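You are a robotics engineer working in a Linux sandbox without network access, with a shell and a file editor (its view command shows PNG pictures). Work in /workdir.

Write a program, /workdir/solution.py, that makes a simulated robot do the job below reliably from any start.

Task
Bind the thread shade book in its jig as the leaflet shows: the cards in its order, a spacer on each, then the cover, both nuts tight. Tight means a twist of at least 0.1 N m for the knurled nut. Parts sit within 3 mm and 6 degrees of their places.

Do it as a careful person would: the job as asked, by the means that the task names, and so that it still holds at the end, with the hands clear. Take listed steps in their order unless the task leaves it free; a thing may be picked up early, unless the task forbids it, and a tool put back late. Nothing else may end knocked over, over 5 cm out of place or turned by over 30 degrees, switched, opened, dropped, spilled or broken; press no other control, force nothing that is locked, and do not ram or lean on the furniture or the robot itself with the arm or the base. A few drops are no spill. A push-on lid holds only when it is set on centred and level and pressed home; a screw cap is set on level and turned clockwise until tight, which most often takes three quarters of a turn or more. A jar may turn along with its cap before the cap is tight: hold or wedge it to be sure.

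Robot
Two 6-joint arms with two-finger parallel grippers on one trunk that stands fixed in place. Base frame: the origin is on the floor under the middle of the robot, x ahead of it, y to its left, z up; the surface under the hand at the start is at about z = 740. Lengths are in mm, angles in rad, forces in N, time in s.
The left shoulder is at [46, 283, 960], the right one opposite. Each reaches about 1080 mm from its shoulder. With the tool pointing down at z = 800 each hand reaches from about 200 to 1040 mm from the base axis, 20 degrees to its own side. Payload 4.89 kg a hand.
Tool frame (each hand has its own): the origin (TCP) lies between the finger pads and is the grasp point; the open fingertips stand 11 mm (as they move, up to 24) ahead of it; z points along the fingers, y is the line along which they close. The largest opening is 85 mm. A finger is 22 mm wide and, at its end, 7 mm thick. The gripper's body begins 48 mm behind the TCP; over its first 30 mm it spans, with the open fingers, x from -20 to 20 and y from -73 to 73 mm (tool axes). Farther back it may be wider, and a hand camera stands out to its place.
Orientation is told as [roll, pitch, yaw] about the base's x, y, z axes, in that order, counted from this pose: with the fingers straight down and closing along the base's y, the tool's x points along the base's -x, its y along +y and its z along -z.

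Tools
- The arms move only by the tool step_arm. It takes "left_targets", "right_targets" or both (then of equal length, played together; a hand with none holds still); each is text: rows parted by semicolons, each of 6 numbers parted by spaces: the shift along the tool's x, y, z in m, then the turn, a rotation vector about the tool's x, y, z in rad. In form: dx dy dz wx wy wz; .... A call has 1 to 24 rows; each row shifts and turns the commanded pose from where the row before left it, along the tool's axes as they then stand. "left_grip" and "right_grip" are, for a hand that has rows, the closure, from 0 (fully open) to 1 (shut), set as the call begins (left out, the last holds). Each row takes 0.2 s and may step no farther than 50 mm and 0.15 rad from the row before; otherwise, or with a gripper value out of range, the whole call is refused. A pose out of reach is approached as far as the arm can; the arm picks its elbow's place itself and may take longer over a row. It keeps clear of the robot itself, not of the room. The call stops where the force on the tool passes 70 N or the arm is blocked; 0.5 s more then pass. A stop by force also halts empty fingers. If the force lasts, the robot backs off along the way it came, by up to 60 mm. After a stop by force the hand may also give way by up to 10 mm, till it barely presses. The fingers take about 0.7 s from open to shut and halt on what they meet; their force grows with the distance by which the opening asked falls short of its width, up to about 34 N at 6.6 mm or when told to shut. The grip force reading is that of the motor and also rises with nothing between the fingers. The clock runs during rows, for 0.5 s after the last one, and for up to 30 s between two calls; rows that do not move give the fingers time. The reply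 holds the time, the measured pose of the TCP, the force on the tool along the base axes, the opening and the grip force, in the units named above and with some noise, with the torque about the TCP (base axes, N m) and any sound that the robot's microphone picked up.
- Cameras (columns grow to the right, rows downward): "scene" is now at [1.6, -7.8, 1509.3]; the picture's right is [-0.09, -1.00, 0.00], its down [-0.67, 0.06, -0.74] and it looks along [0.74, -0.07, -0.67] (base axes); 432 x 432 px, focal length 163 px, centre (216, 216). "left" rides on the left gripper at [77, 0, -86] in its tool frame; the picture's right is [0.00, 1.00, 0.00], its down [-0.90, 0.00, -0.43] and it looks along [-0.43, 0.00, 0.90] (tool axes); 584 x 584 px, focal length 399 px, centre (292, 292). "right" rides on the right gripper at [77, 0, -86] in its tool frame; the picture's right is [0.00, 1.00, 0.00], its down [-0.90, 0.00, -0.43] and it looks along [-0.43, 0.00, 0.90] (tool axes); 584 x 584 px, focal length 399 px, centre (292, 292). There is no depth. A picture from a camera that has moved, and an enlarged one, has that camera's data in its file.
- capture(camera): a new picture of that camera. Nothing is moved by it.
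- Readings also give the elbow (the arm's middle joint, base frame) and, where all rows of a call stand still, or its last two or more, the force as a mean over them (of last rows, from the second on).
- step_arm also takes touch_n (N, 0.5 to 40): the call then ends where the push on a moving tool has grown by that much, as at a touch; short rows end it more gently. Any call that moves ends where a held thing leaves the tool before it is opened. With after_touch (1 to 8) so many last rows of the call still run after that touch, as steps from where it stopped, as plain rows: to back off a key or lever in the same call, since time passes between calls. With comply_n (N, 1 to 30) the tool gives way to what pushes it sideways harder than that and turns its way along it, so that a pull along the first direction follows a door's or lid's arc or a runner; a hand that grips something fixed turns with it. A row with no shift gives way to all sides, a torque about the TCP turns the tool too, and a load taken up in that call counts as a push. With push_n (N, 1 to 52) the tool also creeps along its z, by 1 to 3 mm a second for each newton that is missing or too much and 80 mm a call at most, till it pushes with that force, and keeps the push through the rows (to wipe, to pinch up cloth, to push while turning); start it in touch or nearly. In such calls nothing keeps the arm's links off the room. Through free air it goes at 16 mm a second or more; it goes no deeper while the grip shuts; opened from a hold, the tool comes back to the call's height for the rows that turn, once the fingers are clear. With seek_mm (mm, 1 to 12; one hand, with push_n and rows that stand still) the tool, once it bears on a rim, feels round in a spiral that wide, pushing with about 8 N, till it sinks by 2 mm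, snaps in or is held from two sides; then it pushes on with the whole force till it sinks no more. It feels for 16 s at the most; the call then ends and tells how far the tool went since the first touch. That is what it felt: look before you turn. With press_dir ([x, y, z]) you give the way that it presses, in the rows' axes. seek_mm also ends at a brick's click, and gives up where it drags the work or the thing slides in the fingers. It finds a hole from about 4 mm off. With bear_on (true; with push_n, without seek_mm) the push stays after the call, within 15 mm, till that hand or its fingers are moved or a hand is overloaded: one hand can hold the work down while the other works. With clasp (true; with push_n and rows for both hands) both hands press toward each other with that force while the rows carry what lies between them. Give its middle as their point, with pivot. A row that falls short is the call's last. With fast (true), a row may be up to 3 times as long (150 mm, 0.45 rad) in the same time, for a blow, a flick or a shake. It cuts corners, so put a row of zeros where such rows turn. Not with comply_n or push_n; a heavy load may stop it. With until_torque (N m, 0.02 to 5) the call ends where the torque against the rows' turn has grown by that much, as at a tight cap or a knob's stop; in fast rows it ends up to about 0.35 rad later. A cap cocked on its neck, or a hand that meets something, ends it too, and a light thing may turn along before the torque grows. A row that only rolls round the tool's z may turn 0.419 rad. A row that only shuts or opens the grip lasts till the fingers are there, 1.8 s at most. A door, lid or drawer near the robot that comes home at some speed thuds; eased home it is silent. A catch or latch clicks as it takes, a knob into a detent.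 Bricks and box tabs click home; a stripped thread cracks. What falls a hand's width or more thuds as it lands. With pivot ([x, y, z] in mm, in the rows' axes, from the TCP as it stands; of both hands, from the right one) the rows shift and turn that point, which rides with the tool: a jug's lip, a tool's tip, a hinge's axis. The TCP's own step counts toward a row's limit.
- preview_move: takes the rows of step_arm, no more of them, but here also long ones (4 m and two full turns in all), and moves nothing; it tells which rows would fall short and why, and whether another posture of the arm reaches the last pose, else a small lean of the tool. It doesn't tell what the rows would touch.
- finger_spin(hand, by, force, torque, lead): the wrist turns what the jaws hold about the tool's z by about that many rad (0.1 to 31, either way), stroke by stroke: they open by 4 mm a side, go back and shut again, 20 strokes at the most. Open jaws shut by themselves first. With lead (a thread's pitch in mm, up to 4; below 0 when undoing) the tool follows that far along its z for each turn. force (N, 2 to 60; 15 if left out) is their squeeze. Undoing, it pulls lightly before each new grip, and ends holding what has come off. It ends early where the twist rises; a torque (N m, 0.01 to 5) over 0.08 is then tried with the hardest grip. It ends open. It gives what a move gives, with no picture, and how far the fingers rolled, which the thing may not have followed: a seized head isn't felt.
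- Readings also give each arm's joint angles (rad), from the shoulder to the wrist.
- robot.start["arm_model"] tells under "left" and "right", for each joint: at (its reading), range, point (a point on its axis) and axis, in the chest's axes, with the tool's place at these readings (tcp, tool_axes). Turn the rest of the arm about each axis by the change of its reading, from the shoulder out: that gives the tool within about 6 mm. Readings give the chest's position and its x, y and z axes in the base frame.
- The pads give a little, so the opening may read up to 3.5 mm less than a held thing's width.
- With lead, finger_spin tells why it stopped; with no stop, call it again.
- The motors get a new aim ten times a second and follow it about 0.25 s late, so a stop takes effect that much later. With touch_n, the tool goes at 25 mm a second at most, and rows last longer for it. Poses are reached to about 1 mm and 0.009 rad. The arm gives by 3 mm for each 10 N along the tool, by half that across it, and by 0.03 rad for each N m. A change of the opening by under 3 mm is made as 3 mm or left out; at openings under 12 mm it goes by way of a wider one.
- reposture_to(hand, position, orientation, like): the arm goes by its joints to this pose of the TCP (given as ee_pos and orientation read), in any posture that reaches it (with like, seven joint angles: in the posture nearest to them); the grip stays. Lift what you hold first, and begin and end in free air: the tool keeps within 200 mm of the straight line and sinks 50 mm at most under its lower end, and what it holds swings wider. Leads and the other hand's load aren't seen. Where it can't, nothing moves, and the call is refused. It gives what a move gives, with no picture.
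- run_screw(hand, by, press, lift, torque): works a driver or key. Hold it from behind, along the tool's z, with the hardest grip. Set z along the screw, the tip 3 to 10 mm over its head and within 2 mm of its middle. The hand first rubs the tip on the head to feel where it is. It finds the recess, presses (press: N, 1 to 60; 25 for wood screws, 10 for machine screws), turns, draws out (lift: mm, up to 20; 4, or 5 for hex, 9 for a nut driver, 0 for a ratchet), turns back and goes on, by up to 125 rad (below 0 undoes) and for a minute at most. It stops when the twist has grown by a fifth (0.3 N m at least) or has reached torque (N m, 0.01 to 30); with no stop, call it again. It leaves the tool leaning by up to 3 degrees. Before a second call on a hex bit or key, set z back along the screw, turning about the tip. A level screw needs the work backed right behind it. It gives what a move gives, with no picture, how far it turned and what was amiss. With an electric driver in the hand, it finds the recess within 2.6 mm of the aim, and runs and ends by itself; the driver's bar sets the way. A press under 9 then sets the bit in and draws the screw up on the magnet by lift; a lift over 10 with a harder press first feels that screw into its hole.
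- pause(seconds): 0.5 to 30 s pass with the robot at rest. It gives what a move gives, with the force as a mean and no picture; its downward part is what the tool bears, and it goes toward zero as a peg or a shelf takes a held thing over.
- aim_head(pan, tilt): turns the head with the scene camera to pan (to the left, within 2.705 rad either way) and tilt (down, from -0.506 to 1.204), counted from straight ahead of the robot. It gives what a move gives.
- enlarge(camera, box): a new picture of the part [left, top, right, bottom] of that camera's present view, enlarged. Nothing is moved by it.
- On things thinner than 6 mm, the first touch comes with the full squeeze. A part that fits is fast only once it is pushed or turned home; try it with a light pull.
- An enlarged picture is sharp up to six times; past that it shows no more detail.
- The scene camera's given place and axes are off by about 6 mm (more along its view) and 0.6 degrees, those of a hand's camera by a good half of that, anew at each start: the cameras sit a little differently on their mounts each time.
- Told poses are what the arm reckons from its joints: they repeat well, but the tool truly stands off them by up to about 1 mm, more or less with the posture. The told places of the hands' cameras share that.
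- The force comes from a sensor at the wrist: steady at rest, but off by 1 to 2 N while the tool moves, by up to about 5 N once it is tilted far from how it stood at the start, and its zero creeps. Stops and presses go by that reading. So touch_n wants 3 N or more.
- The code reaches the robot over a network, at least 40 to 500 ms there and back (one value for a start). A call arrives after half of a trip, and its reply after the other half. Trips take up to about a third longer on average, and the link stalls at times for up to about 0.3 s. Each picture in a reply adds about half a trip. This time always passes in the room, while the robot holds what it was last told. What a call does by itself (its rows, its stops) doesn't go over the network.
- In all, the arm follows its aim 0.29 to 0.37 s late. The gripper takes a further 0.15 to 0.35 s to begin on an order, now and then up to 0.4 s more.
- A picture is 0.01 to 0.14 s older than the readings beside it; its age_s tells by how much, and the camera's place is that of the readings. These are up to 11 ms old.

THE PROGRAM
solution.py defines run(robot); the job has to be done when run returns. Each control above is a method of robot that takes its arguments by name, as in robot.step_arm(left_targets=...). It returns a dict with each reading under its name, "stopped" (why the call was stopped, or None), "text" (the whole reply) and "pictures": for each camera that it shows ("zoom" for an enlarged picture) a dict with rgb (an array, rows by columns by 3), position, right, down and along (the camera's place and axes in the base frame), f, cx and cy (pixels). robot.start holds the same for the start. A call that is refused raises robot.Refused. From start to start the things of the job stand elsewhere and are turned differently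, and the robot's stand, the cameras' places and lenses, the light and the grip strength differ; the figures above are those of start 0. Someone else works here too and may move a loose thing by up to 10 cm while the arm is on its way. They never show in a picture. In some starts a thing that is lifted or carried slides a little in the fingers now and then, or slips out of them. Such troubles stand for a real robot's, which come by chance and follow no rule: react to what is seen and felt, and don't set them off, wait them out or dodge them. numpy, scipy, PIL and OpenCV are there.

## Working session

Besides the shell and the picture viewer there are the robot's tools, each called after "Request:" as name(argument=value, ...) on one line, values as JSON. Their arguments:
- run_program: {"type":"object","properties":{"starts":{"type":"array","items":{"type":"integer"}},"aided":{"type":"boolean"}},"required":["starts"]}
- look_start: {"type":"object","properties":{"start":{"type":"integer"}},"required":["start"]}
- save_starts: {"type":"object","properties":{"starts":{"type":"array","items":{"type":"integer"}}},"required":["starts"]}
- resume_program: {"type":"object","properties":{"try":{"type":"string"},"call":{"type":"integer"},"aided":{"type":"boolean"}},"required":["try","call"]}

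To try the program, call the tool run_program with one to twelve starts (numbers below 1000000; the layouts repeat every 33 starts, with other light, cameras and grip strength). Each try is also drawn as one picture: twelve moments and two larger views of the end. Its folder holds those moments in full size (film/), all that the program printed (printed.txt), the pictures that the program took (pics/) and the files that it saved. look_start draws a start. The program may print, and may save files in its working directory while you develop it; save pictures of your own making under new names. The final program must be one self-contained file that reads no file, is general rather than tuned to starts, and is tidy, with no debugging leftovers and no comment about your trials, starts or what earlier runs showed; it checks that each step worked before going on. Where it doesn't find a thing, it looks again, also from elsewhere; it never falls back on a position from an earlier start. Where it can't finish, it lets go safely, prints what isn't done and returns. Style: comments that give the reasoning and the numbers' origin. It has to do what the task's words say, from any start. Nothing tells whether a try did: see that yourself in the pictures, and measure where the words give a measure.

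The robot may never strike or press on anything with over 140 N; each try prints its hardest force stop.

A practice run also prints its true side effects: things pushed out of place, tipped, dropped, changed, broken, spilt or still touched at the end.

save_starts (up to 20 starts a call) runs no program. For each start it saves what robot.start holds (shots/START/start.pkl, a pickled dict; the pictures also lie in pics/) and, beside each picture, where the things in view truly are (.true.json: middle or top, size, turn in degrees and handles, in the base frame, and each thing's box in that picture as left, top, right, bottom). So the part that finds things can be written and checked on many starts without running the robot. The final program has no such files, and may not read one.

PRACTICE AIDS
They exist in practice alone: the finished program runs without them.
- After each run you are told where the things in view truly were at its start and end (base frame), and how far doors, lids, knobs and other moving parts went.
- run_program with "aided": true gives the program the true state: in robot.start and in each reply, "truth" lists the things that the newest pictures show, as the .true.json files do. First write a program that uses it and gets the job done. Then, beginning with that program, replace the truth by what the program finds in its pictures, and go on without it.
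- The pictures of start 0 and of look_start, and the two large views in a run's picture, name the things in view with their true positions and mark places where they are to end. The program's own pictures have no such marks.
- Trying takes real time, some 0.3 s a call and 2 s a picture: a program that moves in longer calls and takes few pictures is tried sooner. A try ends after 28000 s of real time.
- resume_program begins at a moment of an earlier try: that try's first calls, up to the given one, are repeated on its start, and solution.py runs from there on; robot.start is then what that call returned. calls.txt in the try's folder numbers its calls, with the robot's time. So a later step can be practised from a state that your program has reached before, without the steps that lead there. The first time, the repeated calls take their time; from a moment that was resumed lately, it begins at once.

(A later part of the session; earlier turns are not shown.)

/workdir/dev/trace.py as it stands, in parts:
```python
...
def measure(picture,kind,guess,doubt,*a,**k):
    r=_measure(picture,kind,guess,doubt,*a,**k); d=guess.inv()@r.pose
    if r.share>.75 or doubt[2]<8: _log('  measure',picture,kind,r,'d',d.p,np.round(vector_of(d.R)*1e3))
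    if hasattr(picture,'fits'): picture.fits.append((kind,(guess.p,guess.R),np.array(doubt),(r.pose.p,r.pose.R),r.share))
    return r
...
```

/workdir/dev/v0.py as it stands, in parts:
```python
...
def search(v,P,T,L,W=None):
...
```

Request:
run_program(starts=[114,117,111,113,130,99,101,102,104,105,106,107])

```text
start 114: the program ran to its end; ended at 1013 s after 389 calls; force stops 0; side effects: none; picture: runs/021_start114/film.png
truly, at the start (base frame, mm): red shade card middle [777.0, -217.0, 761.0], turned -86.0 degrees; spine spacer middle [662.0, -479.0, 760.0], turned -66.0 degrees; yellow shade card middle [900.0, 155.0, 761.0], turned -89.0 degrees; spine spacer middle [708.0, -459.0, 760.0], turned -66.0 degrees; green shade card middle [682.0, -223.0, 761.0], turned -86.0 degrees; spine spacer middle [754.0, -439.0, 760.0], turned -66.0 degrees; blue shade card middle [710.0, 152.0, 761.0], turned -89.0 degrees; spine spacer middle [800.0, -419.0, 760.0], turned -66.0 degrees; purple shade card middle [871.0, -211.0, 761.0], turned -86.0 degrees; spine spacer middle [845.0, -399.0, 760.0], turned -66.0 degrees; stitched cover middle [805.0, 154.0, 761.0], turned -89.0 degrees; knurled nut middle [1032.0, 156.0, 746.0], turned 60.0 degrees; knurled nut middle [706.0, 333.0, 746.0], turned 68.0 degrees; spacer rest middle [754.0, -439.0, 749.0], turned -66.0 degrees; right card rest middle [777.0, -217.0, 749.0], turned -86.0 degrees; left card rest middle [805.0, 154.0, 749.0], turned -89.0 degrees
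truly, at the end (base frame, mm): red shade card middle [811.0, -21.0, 755.0], turned -90.0 degrees; spine spacer middle [832.0, -21.0, 756.0], turned -90.0 degrees; yellow shade card middle [811.0, -20.0, 760.0], turned -90.0 degrees; green shade card middle [810.0, -21.0, 765.0], turned -89.0 degrees; spine spacer middle [831.0, -20.0, 766.0], turned -90.0 degrees; purple shade card middle [811.0, -21.0, 775.0], turned -90.0 degrees; spine spacer middle [831.0, -20.0, 776.0], turned -90.0 degrees; stitched cover middle [811.0, -20.0, 779.0], turned -89.0 degrees; knurled nut middle [831.0, 30.0, 788.0], turned 1.0 degrees; knurled nut middle [832.0, -70.0, 788.0], turned 24.0 degrees; spacer rest middle [754.0, -439.0, 749.0], turned -66.0 degrees; right card rest middle [777.0, -217.0, 749.0], turned -86.0 degrees

start 117: the program ran to its end; ended at 1117 s after 437 calls; force stops 0; side effects: none; picture: runs/021_start117/film.png
truly, at the start (base frame, mm): red shade card middle [822.0, -168.0, 761.0], turned -84.0 degrees; spine spacer middle [652.0, -401.0, 760.0], turned -79.0 degrees; yellow shade card middle [883.0, 257.0, 761.0], turned -80.0 degrees; spine spacer middle [702.0, -392.0, 760.0], turned -79.0 degrees; green shade card middle [728.0, -179.0, 761.0], turned -84.0 degrees; spine spacer middle [751.0, -383.0, 760.0], turned -79.0 degrees; blue shade card middle [696.0, 223.0, 761.0], turned -80.0 degrees; spine spacer middle [800.0, -373.0, 760.0], turned -79.0 degrees; purple shade card middle [916.0, -158.0, 761.0], turned -84.0 degrees; spine spacer middle [849.0, -364.0, 760.0], turned -79.0 degrees; stitched cover middle [789.0, 240.0, 761.0], turned -80.0 degrees; knurled nut middle [824.0, 367.0, 746.0], turned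 55.0 degrees; knurled nut middle [965.0, 310.0, 746.0], turned 84.0 degrees; spacer rest middle [751.0, -383.0, 749.0], turned -79.0 degrees; left card rest middle [789.0, 240.0, 749.0], turned -80.0 degrees; right card rest middle [822.0, -168.0, 749.0], turned -84.0 degrees
truly, at the end (base frame, mm): red shade card middle [811.0, 30.0, 755.0], turned -90.0 degrees; yellow shade card middle [812.0, 30.0, 760.0], turned -90.0 degrees; spine spacer middle [832.0, 30.0, 756.0], turned -90.0 degrees; green shade card middle [812.0, 30.0, 765.0], turned -90.0 degrees; blue shade card middle [812.0, 30.0, 770.0], turned -90.0 degrees; spine spacer middle [832.0, 30.0, 771.0], turned -90.0 degrees; purple shade card middle [811.0, 29.0, 775.0], turned -90.0 degrees; stitched cover middle [811.0, 30.0, 779.0], turned -90.0 degrees; knurled nut middle [832.0, 80.0, 788.0], turned 174.0 degrees; knurled nut middle [832.0, -20.0, 788.0], turned -54.0 degrees; spacer rest middle [751.0, -383.0, 749.0], turned -79.0 degrees; left card rest middle [789.0, 240.0, 749.0], turned -80.0 degrees

start 111: the program ran to its end; ended at 931 s after 362 calls; force stops 0; side effects: none; picture: runs/021_start111/film.png
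truly, at the start (base frame, mm): red shade card middle [771.0, -93.0, 761.0], turned -94.0 degrees; spine spacer middle [647.0, -366.0, 760.0], turned -84.0 degrees; yellow shade card middle [949.0, 332.0, 761.0], turned -91.0 degrees; spine spacer middle [697.0, -361.0, 760.0], turned -84.0 degrees; green shade card middle [676.0, -86.0, 761.0], turned -94.0 degrees; spine spacer middle [747.0, -356.0, 760.0], turned -84.0 degrees; blue shade card middle [759.0, 336.0, 761.0], turned -91.0 degrees; spine spacer middle [796.0, -351.0, 760.0], turned -84.0 degrees; purple shade card middle [865.0, -99.0, 761.0], turned -94.0 degrees; spine spacer middle [846.0, -346.0, 760.0], turned -84.0 degrees; stitched cover middle [854.0, 334.0, 761.0], turned -91.0 degrees; knurled nut middle [778.0, 474.0, 746.0], turned 92.0 degrees; knurled nut middle [686.0, 173.0, 746.0], turned 155.0 degrees; spacer rest middle [747.0, -356.0, 749.0], turned -84.0 degrees; left card rest middle [854.0, 334.0, 749.0], turned -91.0 degrees; back board middle [811.0, 80.0, 770.0], turned -90.0 degrees
truly, at the end (base frame, mm): purple shade card middle [811.0, 79.0, 775.0], turned -89.0 degrees; stitched cover middle [811.0, 80.0, 779.0], turned -90.0 degrees; knurled nut middle [832.0, 30.0, 788.0], turned 11.0 degrees; knurled nut middle [831.0, 130.0, 788.0], turned 133.0 degrees; spacer rest middle [747.0, -356.0, 749.0], turned -84.0 degrees; left card rest middle [854.0, 334.0, 749.0], turned -91.0 degrees

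start 113: the program ran to its end; ended at 1052 s after 385 calls; force stops 0; side effects: none; picture: runs/021_start113/film.png
truly, at the start (base frame, mm): red shade card middle [909.0, -184.0, 761.0], turned -86.0 degrees; spine spacer middle [692.0, -387.0, 760.0], turned -90.0 degrees; yellow shade card middle [998.0, 258.0, 761.0], turned -96.0 degrees; spine spacer middle [742.0, -387.0, 760.0], turned -90.0 degrees; green shade card middle [814.0, -190.0, 761.0], turned -86.0 degrees; spine spacer middle [792.0, -387.0, 760.0], turned -90.0 degrees; blue shade card middle [809.0, 279.0, 761.0], turned -96.0 degrees; spine spacer middle [842.0, -387.0, 760.0], turned -90.0 degrees; purple shade card middle [1004.0, -178.0, 761.0], turned -86.0 degrees; spine spacer middle [892.0, -387.0, 760.0], turned -90.0 degrees; stitched cover middle [903.0, 269.0, 761.0], turned -96.0 degrees; knurled nut middle [940.0, 150.0, 746.0], turned -153.0 degrees; knurled nut middle [892.0, 407.0, 746.0], turned 111.0 degrees; left card rest middle [903.0, 269.0, 749.0], turned -96.0 degrees; back board middle [861.0, 30.0, 770.0], turned -90.0 degrees
truly, at the end (base frame, mm): red shade card middle [862.0, 30.0, 755.0], turned -90.0 degrees; yellow shade card middle [861.0, 31.0, 760.0], turned -90.0 degrees; purple shade card middle [861.0, 30.0, 775.0], turned -90.0 degrees; stitched cover middle [861.0, 30.0, 779.0], turned -90.0 degrees; knurled nut middle [882.0, 80.0, 788.0], turned 134.0 degrees; knurled nut middle [882.0, -20.0, 788.0], turned 41.0 degrees; spacer rest middle [792.0, -387.0, 749.0], turned -90.0 degrees; left card rest middle [903.0, 269.0, 749.0], turned -96.0 degrees

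start 130: the program ran to its end; ended at 944 s after 367 calls; force stops 0; side effects: none; picture: runs/021_start130/film.png
truly, at the start (base frame, mm): red shade card middle [796.0, -115.0, 761.0], turned -81.0 degrees; spine spacer middle [701.0, -316.0, 760.0], turned -97.0 degrees; yellow shade card middle [878.0, 315.0, 761.0], turned -76.0 degrees; spine spacer middle [751.0, -322.0, 760.0], turned -97.0 degrees; green shade card middle [702.0, -130.0, 761.0], turned -81.0 degrees; spine spacer middle [801.0, -328.0, 760.0], turned -97.0 degrees; blue shade card middle [694.0, 268.0, 761.0], turned -76.0 degrees; spine spacer middle [850.0, -333.0, 760.0], turned -97.0 degrees; purple shade card middle [890.0, -99.0, 761.0], turned -81.0 degrees; spine spacer middle [900.0, -339.0, 760.0], turned -97.0 degrees; stitched cover middle [786.0, 292.0, 761.0], turned -76.0 degrees; knurled nut middle [716.0, 108.0, 746.0], turned -175.0 degrees; knurled nut middle [870.0, 150.0, 746.0], turned -75.0 degrees; spacer rest middle [801.0, -328.0, 749.0], turned -97.0 degrees; right card rest middle [796.0, -115.0, 749.0], turned -81.0 degrees; left card rest middle [786.0, 292.0, 749.0], turned -76.0 degrees
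truly, at the end (base frame, mm): yellow shade card middle [811.0, 80.0, 760.0], turned -90.0 degrees; purple shade card middle [811.0, 79.0, 775.0], turned -90.0 degrees; stitched cover middle [811.0, 80.0, 779.0], turned -90.0 degrees; knurled nut middle [831.0, 130.0, 788.0], turned -132.0 degrees; knurled nut middle [832.0, 30.0, 788.0], turned -21.0 degrees; spacer rest middle [801.0, -328.0, 749.0], turned -97.0 degrees; left card rest middle [786.0, 292.0, 749.0], turned -76.0 degrees

start 99: the program ran to its end; ended at 1010 s after 379 calls; force stops 0; side effects: none; picture: runs/021_start99/film.png
truly, at the start (base frame, mm): red shade card middle [811.0, -89.0, 761.0], turned -87.0 degrees; spine spacer middle [788.0, -362.0, 760.0], turned -76.0 degrees; yellow shade card middle [987.0, 310.0, 761.0], turned -80.0 degrees; spine spacer middle [836.0, -349.0, 760.0], turned -76.0 degrees; green shade card middle [716.0, -94.0, 761.0], turned -87.0 degrees; spine spacer middle [885.0, -337.0, 760.0], turned -76.0 degrees; blue shade card middle [800.0, 278.0, 761.0], turned -80.0 degrees; spine spacer middle [933.0, -324.0, 760.0], turned -76.0 degrees; purple shade card middle [906.0, -84.0, 761.0], turned -87.0 degrees; spine spacer middle [982.0, -312.0, 760.0], turned -76.0 degrees; stitched cover middle [893.0, 294.0, 761.0], turned -80.0 degrees; knurled nut middle [901.0, 171.0, 746.0], turned -98.0 degrees; spacer rest middle [885.0, -337.0, 749.0], turned -76.0 degrees; right card rest middle [811.0, -89.0, 749.0], turned -87.0 degrees; back board middle [811.0, 80.0, 770.0], turned -90.0 degrees
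truly, at the end (base frame, mm): yellow shade card middle [811.0, 80.0, 760.0], turned -90.0 degrees; purple shade card middle [812.0, 79.0, 775.0], turned -90.0 degrees; stitched cover middle [811.0, 80.0, 779.0], turned -90.0 degrees; knurled nut middle [832.0, 29.0, 788.0], turned -78.0 degrees; knurled nut middle [832.0, 129.0, 788.0], turned -142.0 degrees; spacer rest middle [885.0, -337.0, 749.0], turned -76.0 degrees; left card rest middle [893.0, 294.0, 749.0], turned -80.0 degrees

start 101: the program ran to its end; ended at 500 s after 255 calls; force stops 0; side effects: none; picture: runs/021_start101/film.png
truly, at the start (base frame, mm): red shade card middle [869.0, -112.0, 761.0], turned -102.0 degrees; spine spacer middle [718.0, -339.0, 760.0], turned -81.0 degrees; yellow shade card middle [982.0, 322.0, 761.0], turned -76.0 degrees; spine spacer middle [767.0, -331.0, 760.0], turned -81.0 degrees; green shade card middle [776.0, -92.0, 761.0], turned -102.0 degrees; spine spacer middle [816.0, -323.0, 760.0], turned -81.0 degrees; blue shade card middle [797.0, 275.0, 761.0], turned -76.0 degrees; spine spacer middle [866.0, -315.0, 760.0], turned -81.0 degrees; purple shade card middle [962.0, -131.0, 761.0], turned -102.0 degrees; spine spacer middle [915.0, -306.0, 760.0], turned -81.0 degrees; stitched cover middle [889.0, 298.0, 761.0], turned -76.0 degrees; knurled nut middle [718.0, 520.0, 746.0], turned -175.0 degrees; spacer rest middle [816.0, -323.0, 749.0], turned -81.0 degrees
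truly, at the end (base frame, mm): red shade card middle [860.0, 79.0, 755.0], turned -90.0 degrees; yellow shade card middle [861.0, 80.0, 760.0], turned -90.0 degrees; green shade card middle [860.0, 79.0, 765.0], turned -90.0 degrees; spine spacer middle [880.0, 80.0, 766.0], turned -90.0 degrees; blue shade card middle [930.0, 81.0, 748.0], turned -90.0 degrees; spine spacer middle [866.0, -315.0, 760.0], turned -81.0 degrees; purple shade card middle [962.0, -131.0, 761.0], turned -102.0 degrees; spine spacer middle [915.0, -306.0, 760.0], turned -81.0 degrees; stitched cover middle [889.0, 298.0, 761.0], turned -76.0 degrees; knurled nut middle [861.0, 433.0, 746.0], turned -20.0 degrees; knurled nut middle [718.0, 520.0, 746.0], turned -175.0 degrees; spacer rest middle [816.0, -323.0, 749.0], turned -81.0 degrees; left card rest middle [889.0, 298.0, 749.0], turned -76.0 degrees
Not done: the blue is out of reach.

start 102: the program ran to its end; ended at 959 s after 400 calls; force stops 0; side effects: none; picture: runs/021_start102/film.png
truly, at the start (base frame, mm): red shade card middle [866.0, -52.0, 761.0], turned -85.0 degrees; spine spacer middle [844.0, -265.0, 760.0], turned -90.0 degrees; yellow shade card middle [859.0, 331.0, 761.0], turned -94.0 degrees; spine spacer middle [894.0, -265.0, 760.0], turned -90.0 degrees; green shade card middle [771.0, -60.0, 761.0], turned -85.0 degrees; spine spacer middle [944.0, -264.0, 760.0], turned -90.0 degrees; blue shade card middle [669.0, 345.0, 761.0], turned -94.0 degrees; spine spacer middle [994.0, -264.0, 760.0], turned -90.0 degrees; purple shade card middle [960.0, -44.0, 761.0], turned -85.0 degrees; spine spacer middle [1044.0, -264.0, 760.0], turned -90.0 degrees; stitched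 cover middle [764.0, 338.0, 761.0], turned -94.0 degrees; knurled nut middle [942.0, 333.0, 746.0], turned -65.0 degrees; left card rest middle [764.0, 338.0, 749.0], turned -94.0 degrees
truly, at the end (base frame, mm): red shade card middle [812.0, 129.0, 755.0], turned -90.0 degrees; purple shade card middle [812.0, 129.0, 775.0], turned -90.0 degrees; spine spacer middle [833.0, 129.0, 776.0], turned -90.0 degrees; stitched cover middle [811.0, 130.0, 779.0], turned -90.0 degrees; knurled nut middle [832.0, 179.0, 788.0], turned -146.0 degrees; knurled nut middle [832.0, 79.0, 788.0], turned -48.0 degrees; left card rest middle [764.0, 338.0, 749.0], turned -94.0 degrees

start 104: the program ran to its end; ended at 1187 s after 407 calls; force stops 0; side effects: none; picture: runs/021_start104/film.png
truly, at the start (base frame, mm): red shade card middle [865.0, -99.0, 761.0], turned -80.0 degrees; spine spacer middle [714.0, -322.0, 760.0], turned -78.0 degrees; yellow shade card middle [952.0, 352.0, 761.0], turned -80.0 degrees; spine spacer middle [763.0, -312.0, 760.0], turned -78.0 degrees; green shade card middle [772.0, -115.0, 761.0], turned -80.0 degrees; spine spacer middle [811.0, -301.0, 760.0], turned -78.0 degrees; blue shade card middle [765.0, 318.0, 761.0], turned -80.0 degrees; spine spacer middle [860.0, -290.0, 760.0], turned -78.0 degrees; purple shade card middle [959.0, -83.0, 761.0], turned -80.0 degrees; spine spacer middle [909.0, -279.0, 760.0], turned -78.0 degrees; stitched cover middle [858.0, 335.0, 761.0], turned -80.0 degrees; knurled nut middle [792.0, 190.0, 746.0], turned 156.0 degrees; knurled nut middle [769.0, 458.0, 746.0], turned -102.0 degrees; left card rest middle [858.0, 335.0, 749.0], turned -80.0 degrees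; spacer rest middle [811.0, -301.0, 749.0], turned -78.0 degrees; back board middle [811.0, 80.0, 770.0], turned -90.0 degrees
truly, at the end (base frame, mm): red shade card middle [811.0, 79.0, 755.0], turned -90.0 degrees; yellow shade card middle [812.0, 80.0, 760.0], turned -90.0 degrees; green shade card middle [811.0, 80.0, 765.0], turned -90.0 degrees; blue shade card middle [811.0, 80.0, 770.0], turned -90.0 degrees; purple shade card middle [811.0, 79.0, 775.0], turned -90.0 degrees; stitched cover middle [811.0, 80.0, 779.0], turned -90.0 degrees; knurled nut middle [832.0, 30.0, 788.0], turned 121.0 degrees; knurled nut middle [831.0, 130.0, 788.0], turned -170.0 degrees; spacer rest middle [811.0, -301.0, 749.0], turned -78.0 degrees; left card rest middle [858.0, 335.0, 749.0], turned -80.0 degrees

start 105: the program ran to its end; ended at 1130 s after 455 calls; force stops 0; side effects: none; picture: runs/021_start105/film.png
truly, at the start (base frame, mm): red shade card middle [849.0, -102.0, 761.0], turned -88.0 degrees; spine spacer middle [683.0, -350.0, 760.0], turned -76.0 degrees; yellow shade card middle [938.0, 325.0, 761.0], turned -93.0 degrees; spine spacer middle [731.0, -338.0, 760.0], turned -76.0 degrees; green shade card middle [754.0, -104.0, 761.0], turned -88.0 degrees; spine spacer middle [780.0, -327.0, 760.0], turned -76.0 degrees; blue shade card middle [748.0, 336.0, 761.0], turned -93.0 degrees; spine spacer middle [828.0, -315.0, 760.0], turned -76.0 degrees; purple shade card middle [944.0, -99.0, 761.0], turned -88.0 degrees; spine spacer middle [877.0, -303.0, 760.0], turned -76.0 degrees; stitched cover middle [843.0, 330.0, 761.0], turned -93.0 degrees; knurled nut middle [892.0, 88.0, 746.0], turned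 -180.0 degrees; knurled nut middle [740.0, 213.0, 746.0], turned -93.0 degrees; left card rest middle [843.0, 330.0, 749.0], turned -93.0 degrees; back board middle [811.0, 80.0, 770.0], turned -90.0 degrees; spacer rest middle [780.0, -327.0, 749.0], turned -76.0 degrees
truly, at the end (base frame, mm): red shade card middle [811.0, 79.0, 755.0], turned -91.0 degrees; yellow shade card middle [811.0, 80.0, 760.0], turned -91.0 degrees; green shade card middle [811.0, 79.0, 765.0], turned -91.0 degrees; blue shade card middle [811.0, 79.0, 770.0], turned -91.0 degrees; purple shade card middle [811.0, 79.0, 775.0], turned -91.0 degrees; stitched cover middle [811.0, 80.0, 779.0], turned -91.0 degrees; knurled nut middle [832.0, 129.0, 788.0], turned 89.0 degrees; knurled nut middle [831.0, 29.0, 788.0], turned -95.0 degrees; spacer rest middle [780.0, -327.0, 749.0], turned -76.0 degrees; left card rest middle [843.0, 330.0, 749.0], turned -93.0 degrees

start 106: the program ran to its end; ended at 501 s after 243 calls; force stops 0; side effects: none; picture: runs/021_start106/film.png
truly, at the start (base frame, mm): red shade card middle [908.0, -220.0, 761.0], turned -91.0 degrees; spine spacer middle [858.0, -479.0, 760.0], turned -61.0 degrees; yellow shade card middle [918.0, 171.0, 761.0], turned -87.0 degrees; spine spacer middle [902.0, -454.0, 760.0], turned -61.0 degrees; green shade card middle [813.0, -219.0, 761.0], turned -91.0 degrees; spine spacer middle [946.0, -430.0, 760.0], turned -61.0 degrees; blue shade card middle [728.0, 161.0, 761.0], turned -87.0 degrees; spine spacer middle [990.0, -406.0, 760.0], turned -61.0 degrees; purple shade card middle [1003.0, -221.0, 761.0], turned -91.0 degrees; spine spacer middle [1034.0, -382.0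, 760.0], turned -61.0 degrees; stitched cover middle [823.0, 166.0, 761.0], turned -87.0 degrees; left card rest middle [823.0, 166.0, 749.0], turned -87.0 degrees; back board middle [811.0, -20.0, 770.0], turned -90.0 degrees
truly, at the end (base frame, mm): red shade card middle [812.0, -20.0, 755.0], turned -90.0 degrees; yellow shade card middle [812.0, -19.0, 760.0], turned -90.0 degrees; green shade card middle [802.0, -20.0, 792.0], turned -90.0 degrees; spine spacer middle [946.0, -430.0, 760.0], turned -61.0 degrees; blue shade card middle [728.0, 161.0, 761.0], turned -87.0 degrees; spine spacer middle [990.0, -406.0, 760.0], turned -61.0 degrees; purple shade card middle [1003.0, -221.0, 761.0], turned -91.0 degrees; spine spacer middle [1034.0, -382.0, 760.0], turned -61.0 degrees; stitched cover middle [823.0, 166.0, 761.0], turned -87.0 degrees; knurled nut middle [756.0, 310.0, 746.0], turned -58.0 degrees; knurled nut middle [856.0, 366.0, 746.0], turned 11.0 degrees; spacer rest middle [946.0, -430.0, 749.0], turned -61.0 degrees
Not done: no green was found.

start 107: the program ran to its end; ended at 1042 s after 379 calls; force stops 0; side effects: none; picture: runs/021_start107/film.png
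truly, at the start (base frame, mm): red shade card middle [822.0, -73.0, 761.0], turned -99.0 degrees; spine spacer middle [751.0, -294.0, 760.0], turned -89.0 degrees; yellow shade card middle [1011.0, 309.0, 761.0], turned -95.0 degrees; spine spacer middle [801.0, -293.0, 760.0], turned -89.0 degrees; green shade card middle [728.0, -58.0, 761.0], turned -99.0 degrees; spine spacer middle [851.0, -292.0, 760.0], turned -89.0 degrees; blue shade card middle [821.0, 324.0, 761.0], turned -95.0 degrees; spine spacer middle [901.0, -291.0, 760.0], turned -89.0 degrees; purple shade card middle [916.0, -87.0, 761.0], turned -99.0 degrees; spine spacer middle [951.0, -290.0, 760.0], turned -89.0 degrees; stitched cover middle [916.0, 317.0, 761.0], turned -95.0 degrees; right card rest middle [822.0, -73.0, 749.0], turned -99.0 degrees; spacer rest middle [851.0, -292.0, 749.0], turned -89.0 degrees; back board middle [861.0, 130.0, 770.0], turned -90.0 degrees; left card rest middle [916.0, 317.0, 749.0], turned -95.0 degrees
truly, at the end (base frame, mm): red shade card middle [862.0, 129.0, 755.0], turned -90.0 degrees; yellow shade card middle [862.0, 131.0, 760.0], turned -90.0 degrees; purple shade card middle [862.0, 129.0, 775.0], turned -90.0 degrees; stitched cover middle [862.0, 130.0, 779.0], turned -90.0 degrees; knurled nut middle [882.0, 80.0, 788.0], turned 70.0 degrees; knurled nut middle [882.0, 180.0, 788.0], turned 112.0 degrees; spacer rest middle [851.0, -292.0, 749.0], turned -89.0 degrees; left card rest middle [916.0, 317.0, 749.0], turned -95.0 degrees
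```

```bash
cd /workdir && awk '/> add blue/{f=1} f' runs/021_start101/trace.txt | grep -v 'measure.*sh 0.[0-5]' | head -60 | cut -c1-175
```

```text
[218 421] > add blue
[218 421] > pick blue
[218 421] > confirm L blue <799.8,275.5,759.0 y0.239 t0.000> <797.5,285.2,835.0 y1.810 t3.142> 66.00
[221 428]   measure pic221 blue <797.9,274.3,758.1 y0.238 t0.010> sh 1.00 d [-2.1 -0.7 -0.9] [ 6. -8. -2.]
[221 428] < confirm <797.9,274.3,759.0 y0.238 t0.000>
[223 431]    step_arm l (795.60,284.00,775.00) F (0.00,0.10,0.10) gap 65.90 
[224 433]    step_arm l (795.50,283.90,775.00) F (-0.10,-0.10,0.20) gap 58.00 
[224 433] < pick (L,<9.8,0.0,16.0 y1.569 t3.137>,<797.9,274.3,759.0 y0.238 t0.000>)
[224 433] > thread L blue <9.8,0.0,16.0 y1.569 t3.137>
[226 436]   measure pic226 blue <860.0,78.3,803.8 y-0.012 t0.009> sh 0.93 d [ 0.1 -0.1 -0.2] [ 5. -0.  0.]
[227 438]    step_arm l (870.80,89.00,823.50) F (19.70,-0.70,14.40) gap 8.60 STOP stopped in row 2 (left hand): the held thing left the tool; the commanded p
[227 438] < thread False
[229 443]   SHORT L <873.1,88.7,835.4 y1.564 t3.087> <862.7,88.7,822.2 y1.566 t3.080> 762.86 clock: 442.8 left_ee_pos: [862.7, 88.7, 822.2] left_orientation: [-0.059, 0.017, 1
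[229 443] > seated L blue <861.0,88.3,840.0 y1.559 t3.137>
[229 443] > feel_top L 768.55
[230 444]    step_arm l (881.10,77.80,818.40) F (-0.10,-0.10,-0.30) gap 0.00 
[231 446]    step_arm l (881.30,77.40,801.80) F (-0.20,0.00,0.00) gap 0.00 
[232 448]    step_arm l (881.30,77.90,791.60) F (0.10,-0.30,0.80) gap 0.00 STOP stopped in row 9 (left hand): the force on the tool changed by as much as w
[234 450] < feel_top 766.78
[236 452]   sight L pic236 <860.6,78.9,749.5 y-0.009 t0.000> 
[236 452] < seated False
[236 452] > pick blue
[236 452] > survey (blue)
[238 455]   measure pic238 blue <902.1,83.7,759.5 y3.135 t0.028> sh 0.62 d [1.1 1.7 0.5] [-27.   7.   2.]
[238 455]   measure pic238 blue <901.4,84.0,765.3 y3.137 t0.090> sh 0.62 d [ 3.2 -3.6 18.5] [-44. -79.   7.]
[247 478]   measure pic247 blue <901.4,71.8,760.2 y3.129 t0.022> sh 0.85 d [ 0.7 -0.9  1.2] [22.  5. -6.]
[252 490] < survey None {spacer:(<863.4,-316.1,759.0 y0.152 t0.000>,<914.7,-306.2,759.0 y0.152 t0.000>) cover:(<892.0,297.9,759.0 y0.240 t0.000>) red:() yellow:() green:() blu
[255 500] end
```

```bash
cd /workdir && awk '/> add green/{f=1} f' runs/021_start106/trace.txt | grep -v 'measure.*sh 0.[0-4]' | head -50 | cut -c1-175
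```

```text
[155 337] > add green
[155 337] > pick green
[155 337] > confirm R green <814.6,-220.0,759.0 y-0.012 t0.000> <814.5,-230.0,835.0 y-1.582 t3.142> 66.00
[157 341]   measure pic157 green <813.4,-218.5,759.3 y-0.010 t0.005> sh 0.94 d [-1.2  1.5  0.3] [-5. -1.  2.]
[157 341] < confirm <813.4,-218.5,759.0 y-0.010 t0.000>
[159 344]    step_arm r (813.40,-228.70,774.80) F (-1.00,0.30,0.00) gap 66.40 
[160 346]    step_arm r (813.40,-228.70,775.00) F (-1.10,0.30,0.30) gap 58.00 
[160 346] < pick (R,<10.3,0.0,16.0 y-1.575 t3.137>,<813.4,-218.5,759.0 y-0.010 t0.000>)
[160 346] > thread R green <10.3,0.0,16.0 y-1.575 t3.137>
[161 350]    step_arm r (810.80,-29.70,822.10) F (-0.20,-0.30,-0.80) gap 39.60 STOP stopped in row 10 (right hand): the held thing left the tool; the commanded
[161 350] < thread False
[163 353] > seated R green <810.9,-30.1,840.0 y-1.571 t3.137>
[163 353] > feel_top R 763.45
[164 355]    step_arm r (830.80,-20.40,819.50) F (-0.60,-0.10,-0.40) gap 0.00 
[165 356]    step_arm r (831.80,-20.10,816.00) F (-0.60,0.80,1.50) gap 0.00 STOP stopped in row 3 (right hand): the force on the tool changed by as much as 
[166 358]    step_arm r (831.80,-20.10,816.00) F (-0.40,0.70,1.20) gap 0.00 STOP stopped in row 3 (right hand): the force on the tool changed by as much as 
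[168 364]    step_arm r (831.00,-19.70,815.50) F (-1.90,0.70,5.90) gap 0.00 
[169 365]    step_arm r (831.10,-19.60,815.70) F (-1.50,0.50,1.90) gap 0.00 STOP stopped in row 3 (right hand): the force on the tool changed by as much as 
[171 371]    step_arm r (830.90,-20.10,815.80) F (-2.20,0.00,5.60) gap 0.00 
[172 372]    step_arm r (831.00,-20.00,816.10) F (-1.00,0.50,1.40) gap 0.00 STOP stopped in row 3 (right hand): the force on the tool changed by as much as 
[174 378]    step_arm r (831.00,-20.40,815.90) F (-2.60,-1.40,5.60) gap 0.00 
[175 380]    step_arm r (830.80,-20.00,816.00) F (-1.20,0.20,1.20) gap 0.00 STOP stopped in row 3 (right hand): the force on the tool changed by as much as 
[177 382] < feel_top 791.15
[179 384]   sight R pic179 <810.9,-19.9,750.9 y0.005 t0.000> same
[179 384]   measure pic179 green <812.0,-20.2,778.0 y0.037 t0.552> sh 1.00 d [  1.1  -0.4 -14.6] [   5. -552.   32.]
[179 384] < seated False
[179 384] > pick green
[179 384] > confirm R green <812.0,-20.2,778.0 y0.037 t0.552> <803.9,-30.5,851.6 y-1.532 t2.589> 66.00
[181 389]   measure pic181 green <812.0,-20.6,777.9 y0.033 t0.558> sh 1.00 d [-0.1 -0.4 -0.1] [-3. -5. -2.]
[181 389] < confirm <812.0,-20.6,777.9 y0.033 t0.558>
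[183 394]    step_arm r (804.40,-30.70,795.70) F (-1.10,-2.00,0.40) gap 66.00 STOP stopped in row 3 (right hand): the force on the tool changed by as much as 
[185 397]    step_arm r (804.10,-29.70,804.70) F (-3.70,-1.60,11.20) gap 0.00 
[185 397]   SHORT R <804.4,-30.7,797.7 y-1.534 t2.584> <804.1,-29.7,804.7 y-1.532 t2.573> 628.74 clock: 396.7 left_ee_pos: [600.3, 469.8, 1000.9] left_orientation: [0.005, 0.4
[186 398]    step_arm r (804.50,-30.70,836.30) F (-0.40,-2.00,-1.10) gap 0.00 STOP stopped in row 3 (right hand): the held thing left the tool; the commanded 
[186 398] < pick None
[186 398] > pick green
[186 398] > confirm R green <812.0,-20.6,777.9 y0.033 t0.558> <803.8,-30.8,851.5 y-1.534 t2.584> 66.00
[188 400]   measure pic188 green <819.7,-20.7,780.9 y-0.000 t0.696> sh 0.98 d [ 8.1 -0.4 -1.5] [ -24. -138.  -24.]
[188 400] < confirm <819.7,-20.7,780.9 y-0.000 t0.696>
[190 404]    step_arm r (809.80,-30.50,799.80) F (-0.50,-3.60,-0.30) gap 66.40 STOP stopped in row 3 (right hand): the force on the tool changed by as much as 
[192 407] < pick None
[192 407] > pick green
[192 407] > confirm R green <819.7,-20.7,780.9 y-0.000 t0.696> <809.4,-30.6,853.2 y-1.562 t2.445> 66.00
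[194 408]   measure pic194 green <820.2,-20.7,781.2 y-0.002 t0.709> sh 1.00 d [ 0.6 -0.  -0.1] [ -2. -12.  -0.]
[194 408] < confirm <820.2,-20.7,781.2 y-0.002 t0.709>
[196 413]    step_arm r (809.40,-30.70,800.00) F (-1.20,-2.60,0.50) gap 66.40 STOP stopped in row 3 (right hand): the force on the tool changed by as much as 
[198 416] < pick None
[198 416] > pick green
[198 416] > confirm R green <820.2,-20.7,781.2 y-0.002 t0.709> <809.8,-30.6,853.4 y-1.562 t2.433> 66.00
[200 417]   measure pic200 green <820.4,-20.6,781.1 y-0.001 t0.709> sh 1.00 d [ 0.1  0.1 -0.2] [ 2. -1. -1.]
```

```bash
cd /workdir && cat > dev/slides.py <<'EOF'
import re,sys,glob,numpy as np
for d in sorted(sum([glob.glob(f'runs/{p}*') for p in sys.argv[1:]],[])):
    T=open(d+'/trace.txt').read(); out=[]; n=0
    for m in re.finditer(r'\[\d+ (\d+)\] > thread (.) (\w+) <[^>]* t([\d.]+)>\n(.*?)\[\d+ (\d+)\] < thread (\w+)',T,re.S):
        n+=1; t0=int(m[1]); side=1 if m[2]=='L' else -1; k=0
        for l in m[5].split('\n'):
            f=re.search(r'\[\d+ (\d+)\] +measure.* sh ([\d.]+) d \[(.*?)\] \[(.*?)\]',l)
            if f:
                k+=1; dd=np.array(f[3].split(),float); r=np.array(f[4].split(),float)/1e3
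                if abs(r[0])>.03 or abs(dd[2])>1.6: out.append(f"#{n}{m[3][:2]}.{k} dz{dd[2]+r[0]*10*side:.1f} dy{dd[1]:.1f} r{r[0]*side:.2f}")
            if 'held thing' in l: out.append(f"#{n}{m[3][:2]} SLIP+{int(l.split()[1][:-1])-t0}s")
    print(d[5:].replace('_start',':'),n,' | '.join(out)[:260])
EOF
python3 dev/slides.py 018 019 020 021
```

```text
018:34 11 
018:36 11 #3ye.1 dz-2.1 dy-0.2 r-0.00
018:40 11 
018:41 11 #8sp.2 dz0.1 dy-0.7 r-0.06
018:48 11 #6sp.2 dz1.1 dy0.1 r0.04
018:54 11 #2sp.1 dz-0.6 dy0.1 r0.04 | #4sp.2 dz-0.5 dy-0.5 r0.04
018:56 11 #10sp.2 dz1.9 dy-0.3 r0.01
018:61 19 #2sp.2 dz1.3 dy1.8 r0.08
019:37 11 #2sp.2 dz0.4 dy-0.3 r-0.10 | #5gr SLIP+2s | #7sp.1 dz0.2 dy0.3 r0.05 | #9sp.1 dz-0.6 dy0.4 r0.07
019:42 9 #2sp.2 dz0.1 dy0.3 r-0.07 | #6sp.2 dz-0.1 dy0.9 r0.05 | #8sp.2 dz2.1 dy-0.3 r0.01
019:45 18 #10sp.1 dz-1.8 dy0.3 r0.02 | #11sp.1 dz-2.2 dy0.0 r0.01 | #14sp.1 dz-1.9 dy0.1 r0.02 | #14sp.2 dz0.6 dy-0.5 r-0.06 | #17sp.1 dz-1.9 dy-0.0 r0.02 | #18sp.1 dz-2.2 dy0.1 r0.03
019:47 11 #3ye.2 dz0.4 dy-0.2 r-0.06 | #4sp.2 dz1.3 dy1.0 r0.09 | #5gr.2 dz-0.1 dy0.0 r-0.09 | #6sp.1 dz-0.4 dy0.4 r0.04
019:67 14 #2sp.1 dz-1.3 dy0.3 r0.07 | #5gr.1 dz-3.8 dy0.6 r0.08 | #6sp.1 dz-0.7 dy0.4 r0.06 | #10sp.2 dz3.8 dy0.5 r0.04 | #11sp.2 dz0.6 dy0.1 r-0.05 | #12sp.2 dz-7.7 dy-0.6 r-0.13 | #13sp.6 dz2.2 dy0.1 r-0.07 | #14sp.2 dz-0.2 dy0.3 r0.05
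019:81 9 
019:87 16 #8sp.1 dz-2.5 dy-0.4 r0.05 | #10sp.2 dz8.8 dy-1.3 r0.06 | #11sp.1 dz-2.5 dy0.2 r0.03 | #11sp.4 dz0.4 dy-0.1 r0.03
019:94 11 #2sp.1 dz1.7 dy0.3 r-0.00 | #5gr.2 dz-0.1 dy-0.5 r0.10 | #8sp.1 dz2.0 dy0.5 r0.01
020:100 11 
020:103 11 #2sp.1 dz-1.2 dy0.2 r0.10 | #5gr.2 dz0.0 dy0.0 r0.03 | #8sp.1 dz-0.5 dy0.5 r0.07
020:108 11 
020:114 11 
020:116 11 #2sp.1 dz-1.5 dy0.1 r0.06 | #4sp.2 dz-0.4 dy-1.2 r-0.06 | #10sp.2 dz-0.7 dy-0.6 r-0.05
020:117 11 #7bl.2 dz0.2 dy-0.1 r-0.07 | #11co.1 dz-3.0 dy0.0 r0.12
020:120 11 #2sp.1 dz-1.1 dy0.2 r0.08 | #5gr.1 dz-1.5 dy0.3 r0.08 | #9pu.1 dz-0.7 dy0.3 r0.04
020:127 11 #2sp SLIP+11s | #2sp.2 dz-25.6 dy-0.5 r-0.00 | #8sp.1 dz0.6 dy0.2 r0.03
021:101 8 #2sp.2 dz-0.6 dy0.3 r0.06 | #4sp.1 dz-0.9 dy1.1 r0.04 | #5gr SLIP+2s | #6gr.1 dz-2.5 dy-0.2 r0.07 | #8bl SLIP+5s
021:102 11 #4sp.2 dz2.3 dy0.5 r0.05
021:104 11 #8sp.2 dz2.1 dy0.3 r0.01 | #10sp.2 dz1.8 dy-0.1 r0.01
021:105 12 #5gr SLIP+2s | #9sp.2 dz3.2 dy0.2 r-0.04 | #9sp.3 dz-3.2 dy-0.5 r0.04 | #11sp.1 dz-0.9 dy0.1 r0.09
021:106 5 #5gr SLIP+4s
021:107 11 
021:111 11 #4sp.2 dz0.4 dy0.8 r0.04
021:113 11 
021:114 11 
021:117 12 #2sp SLIP+3s
021:130 11 #4sp.2 dz-0.1 dy0.6 r0.04
021:99 11 #2sp.2 dz-0.2 dy1.9 r0.08
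```

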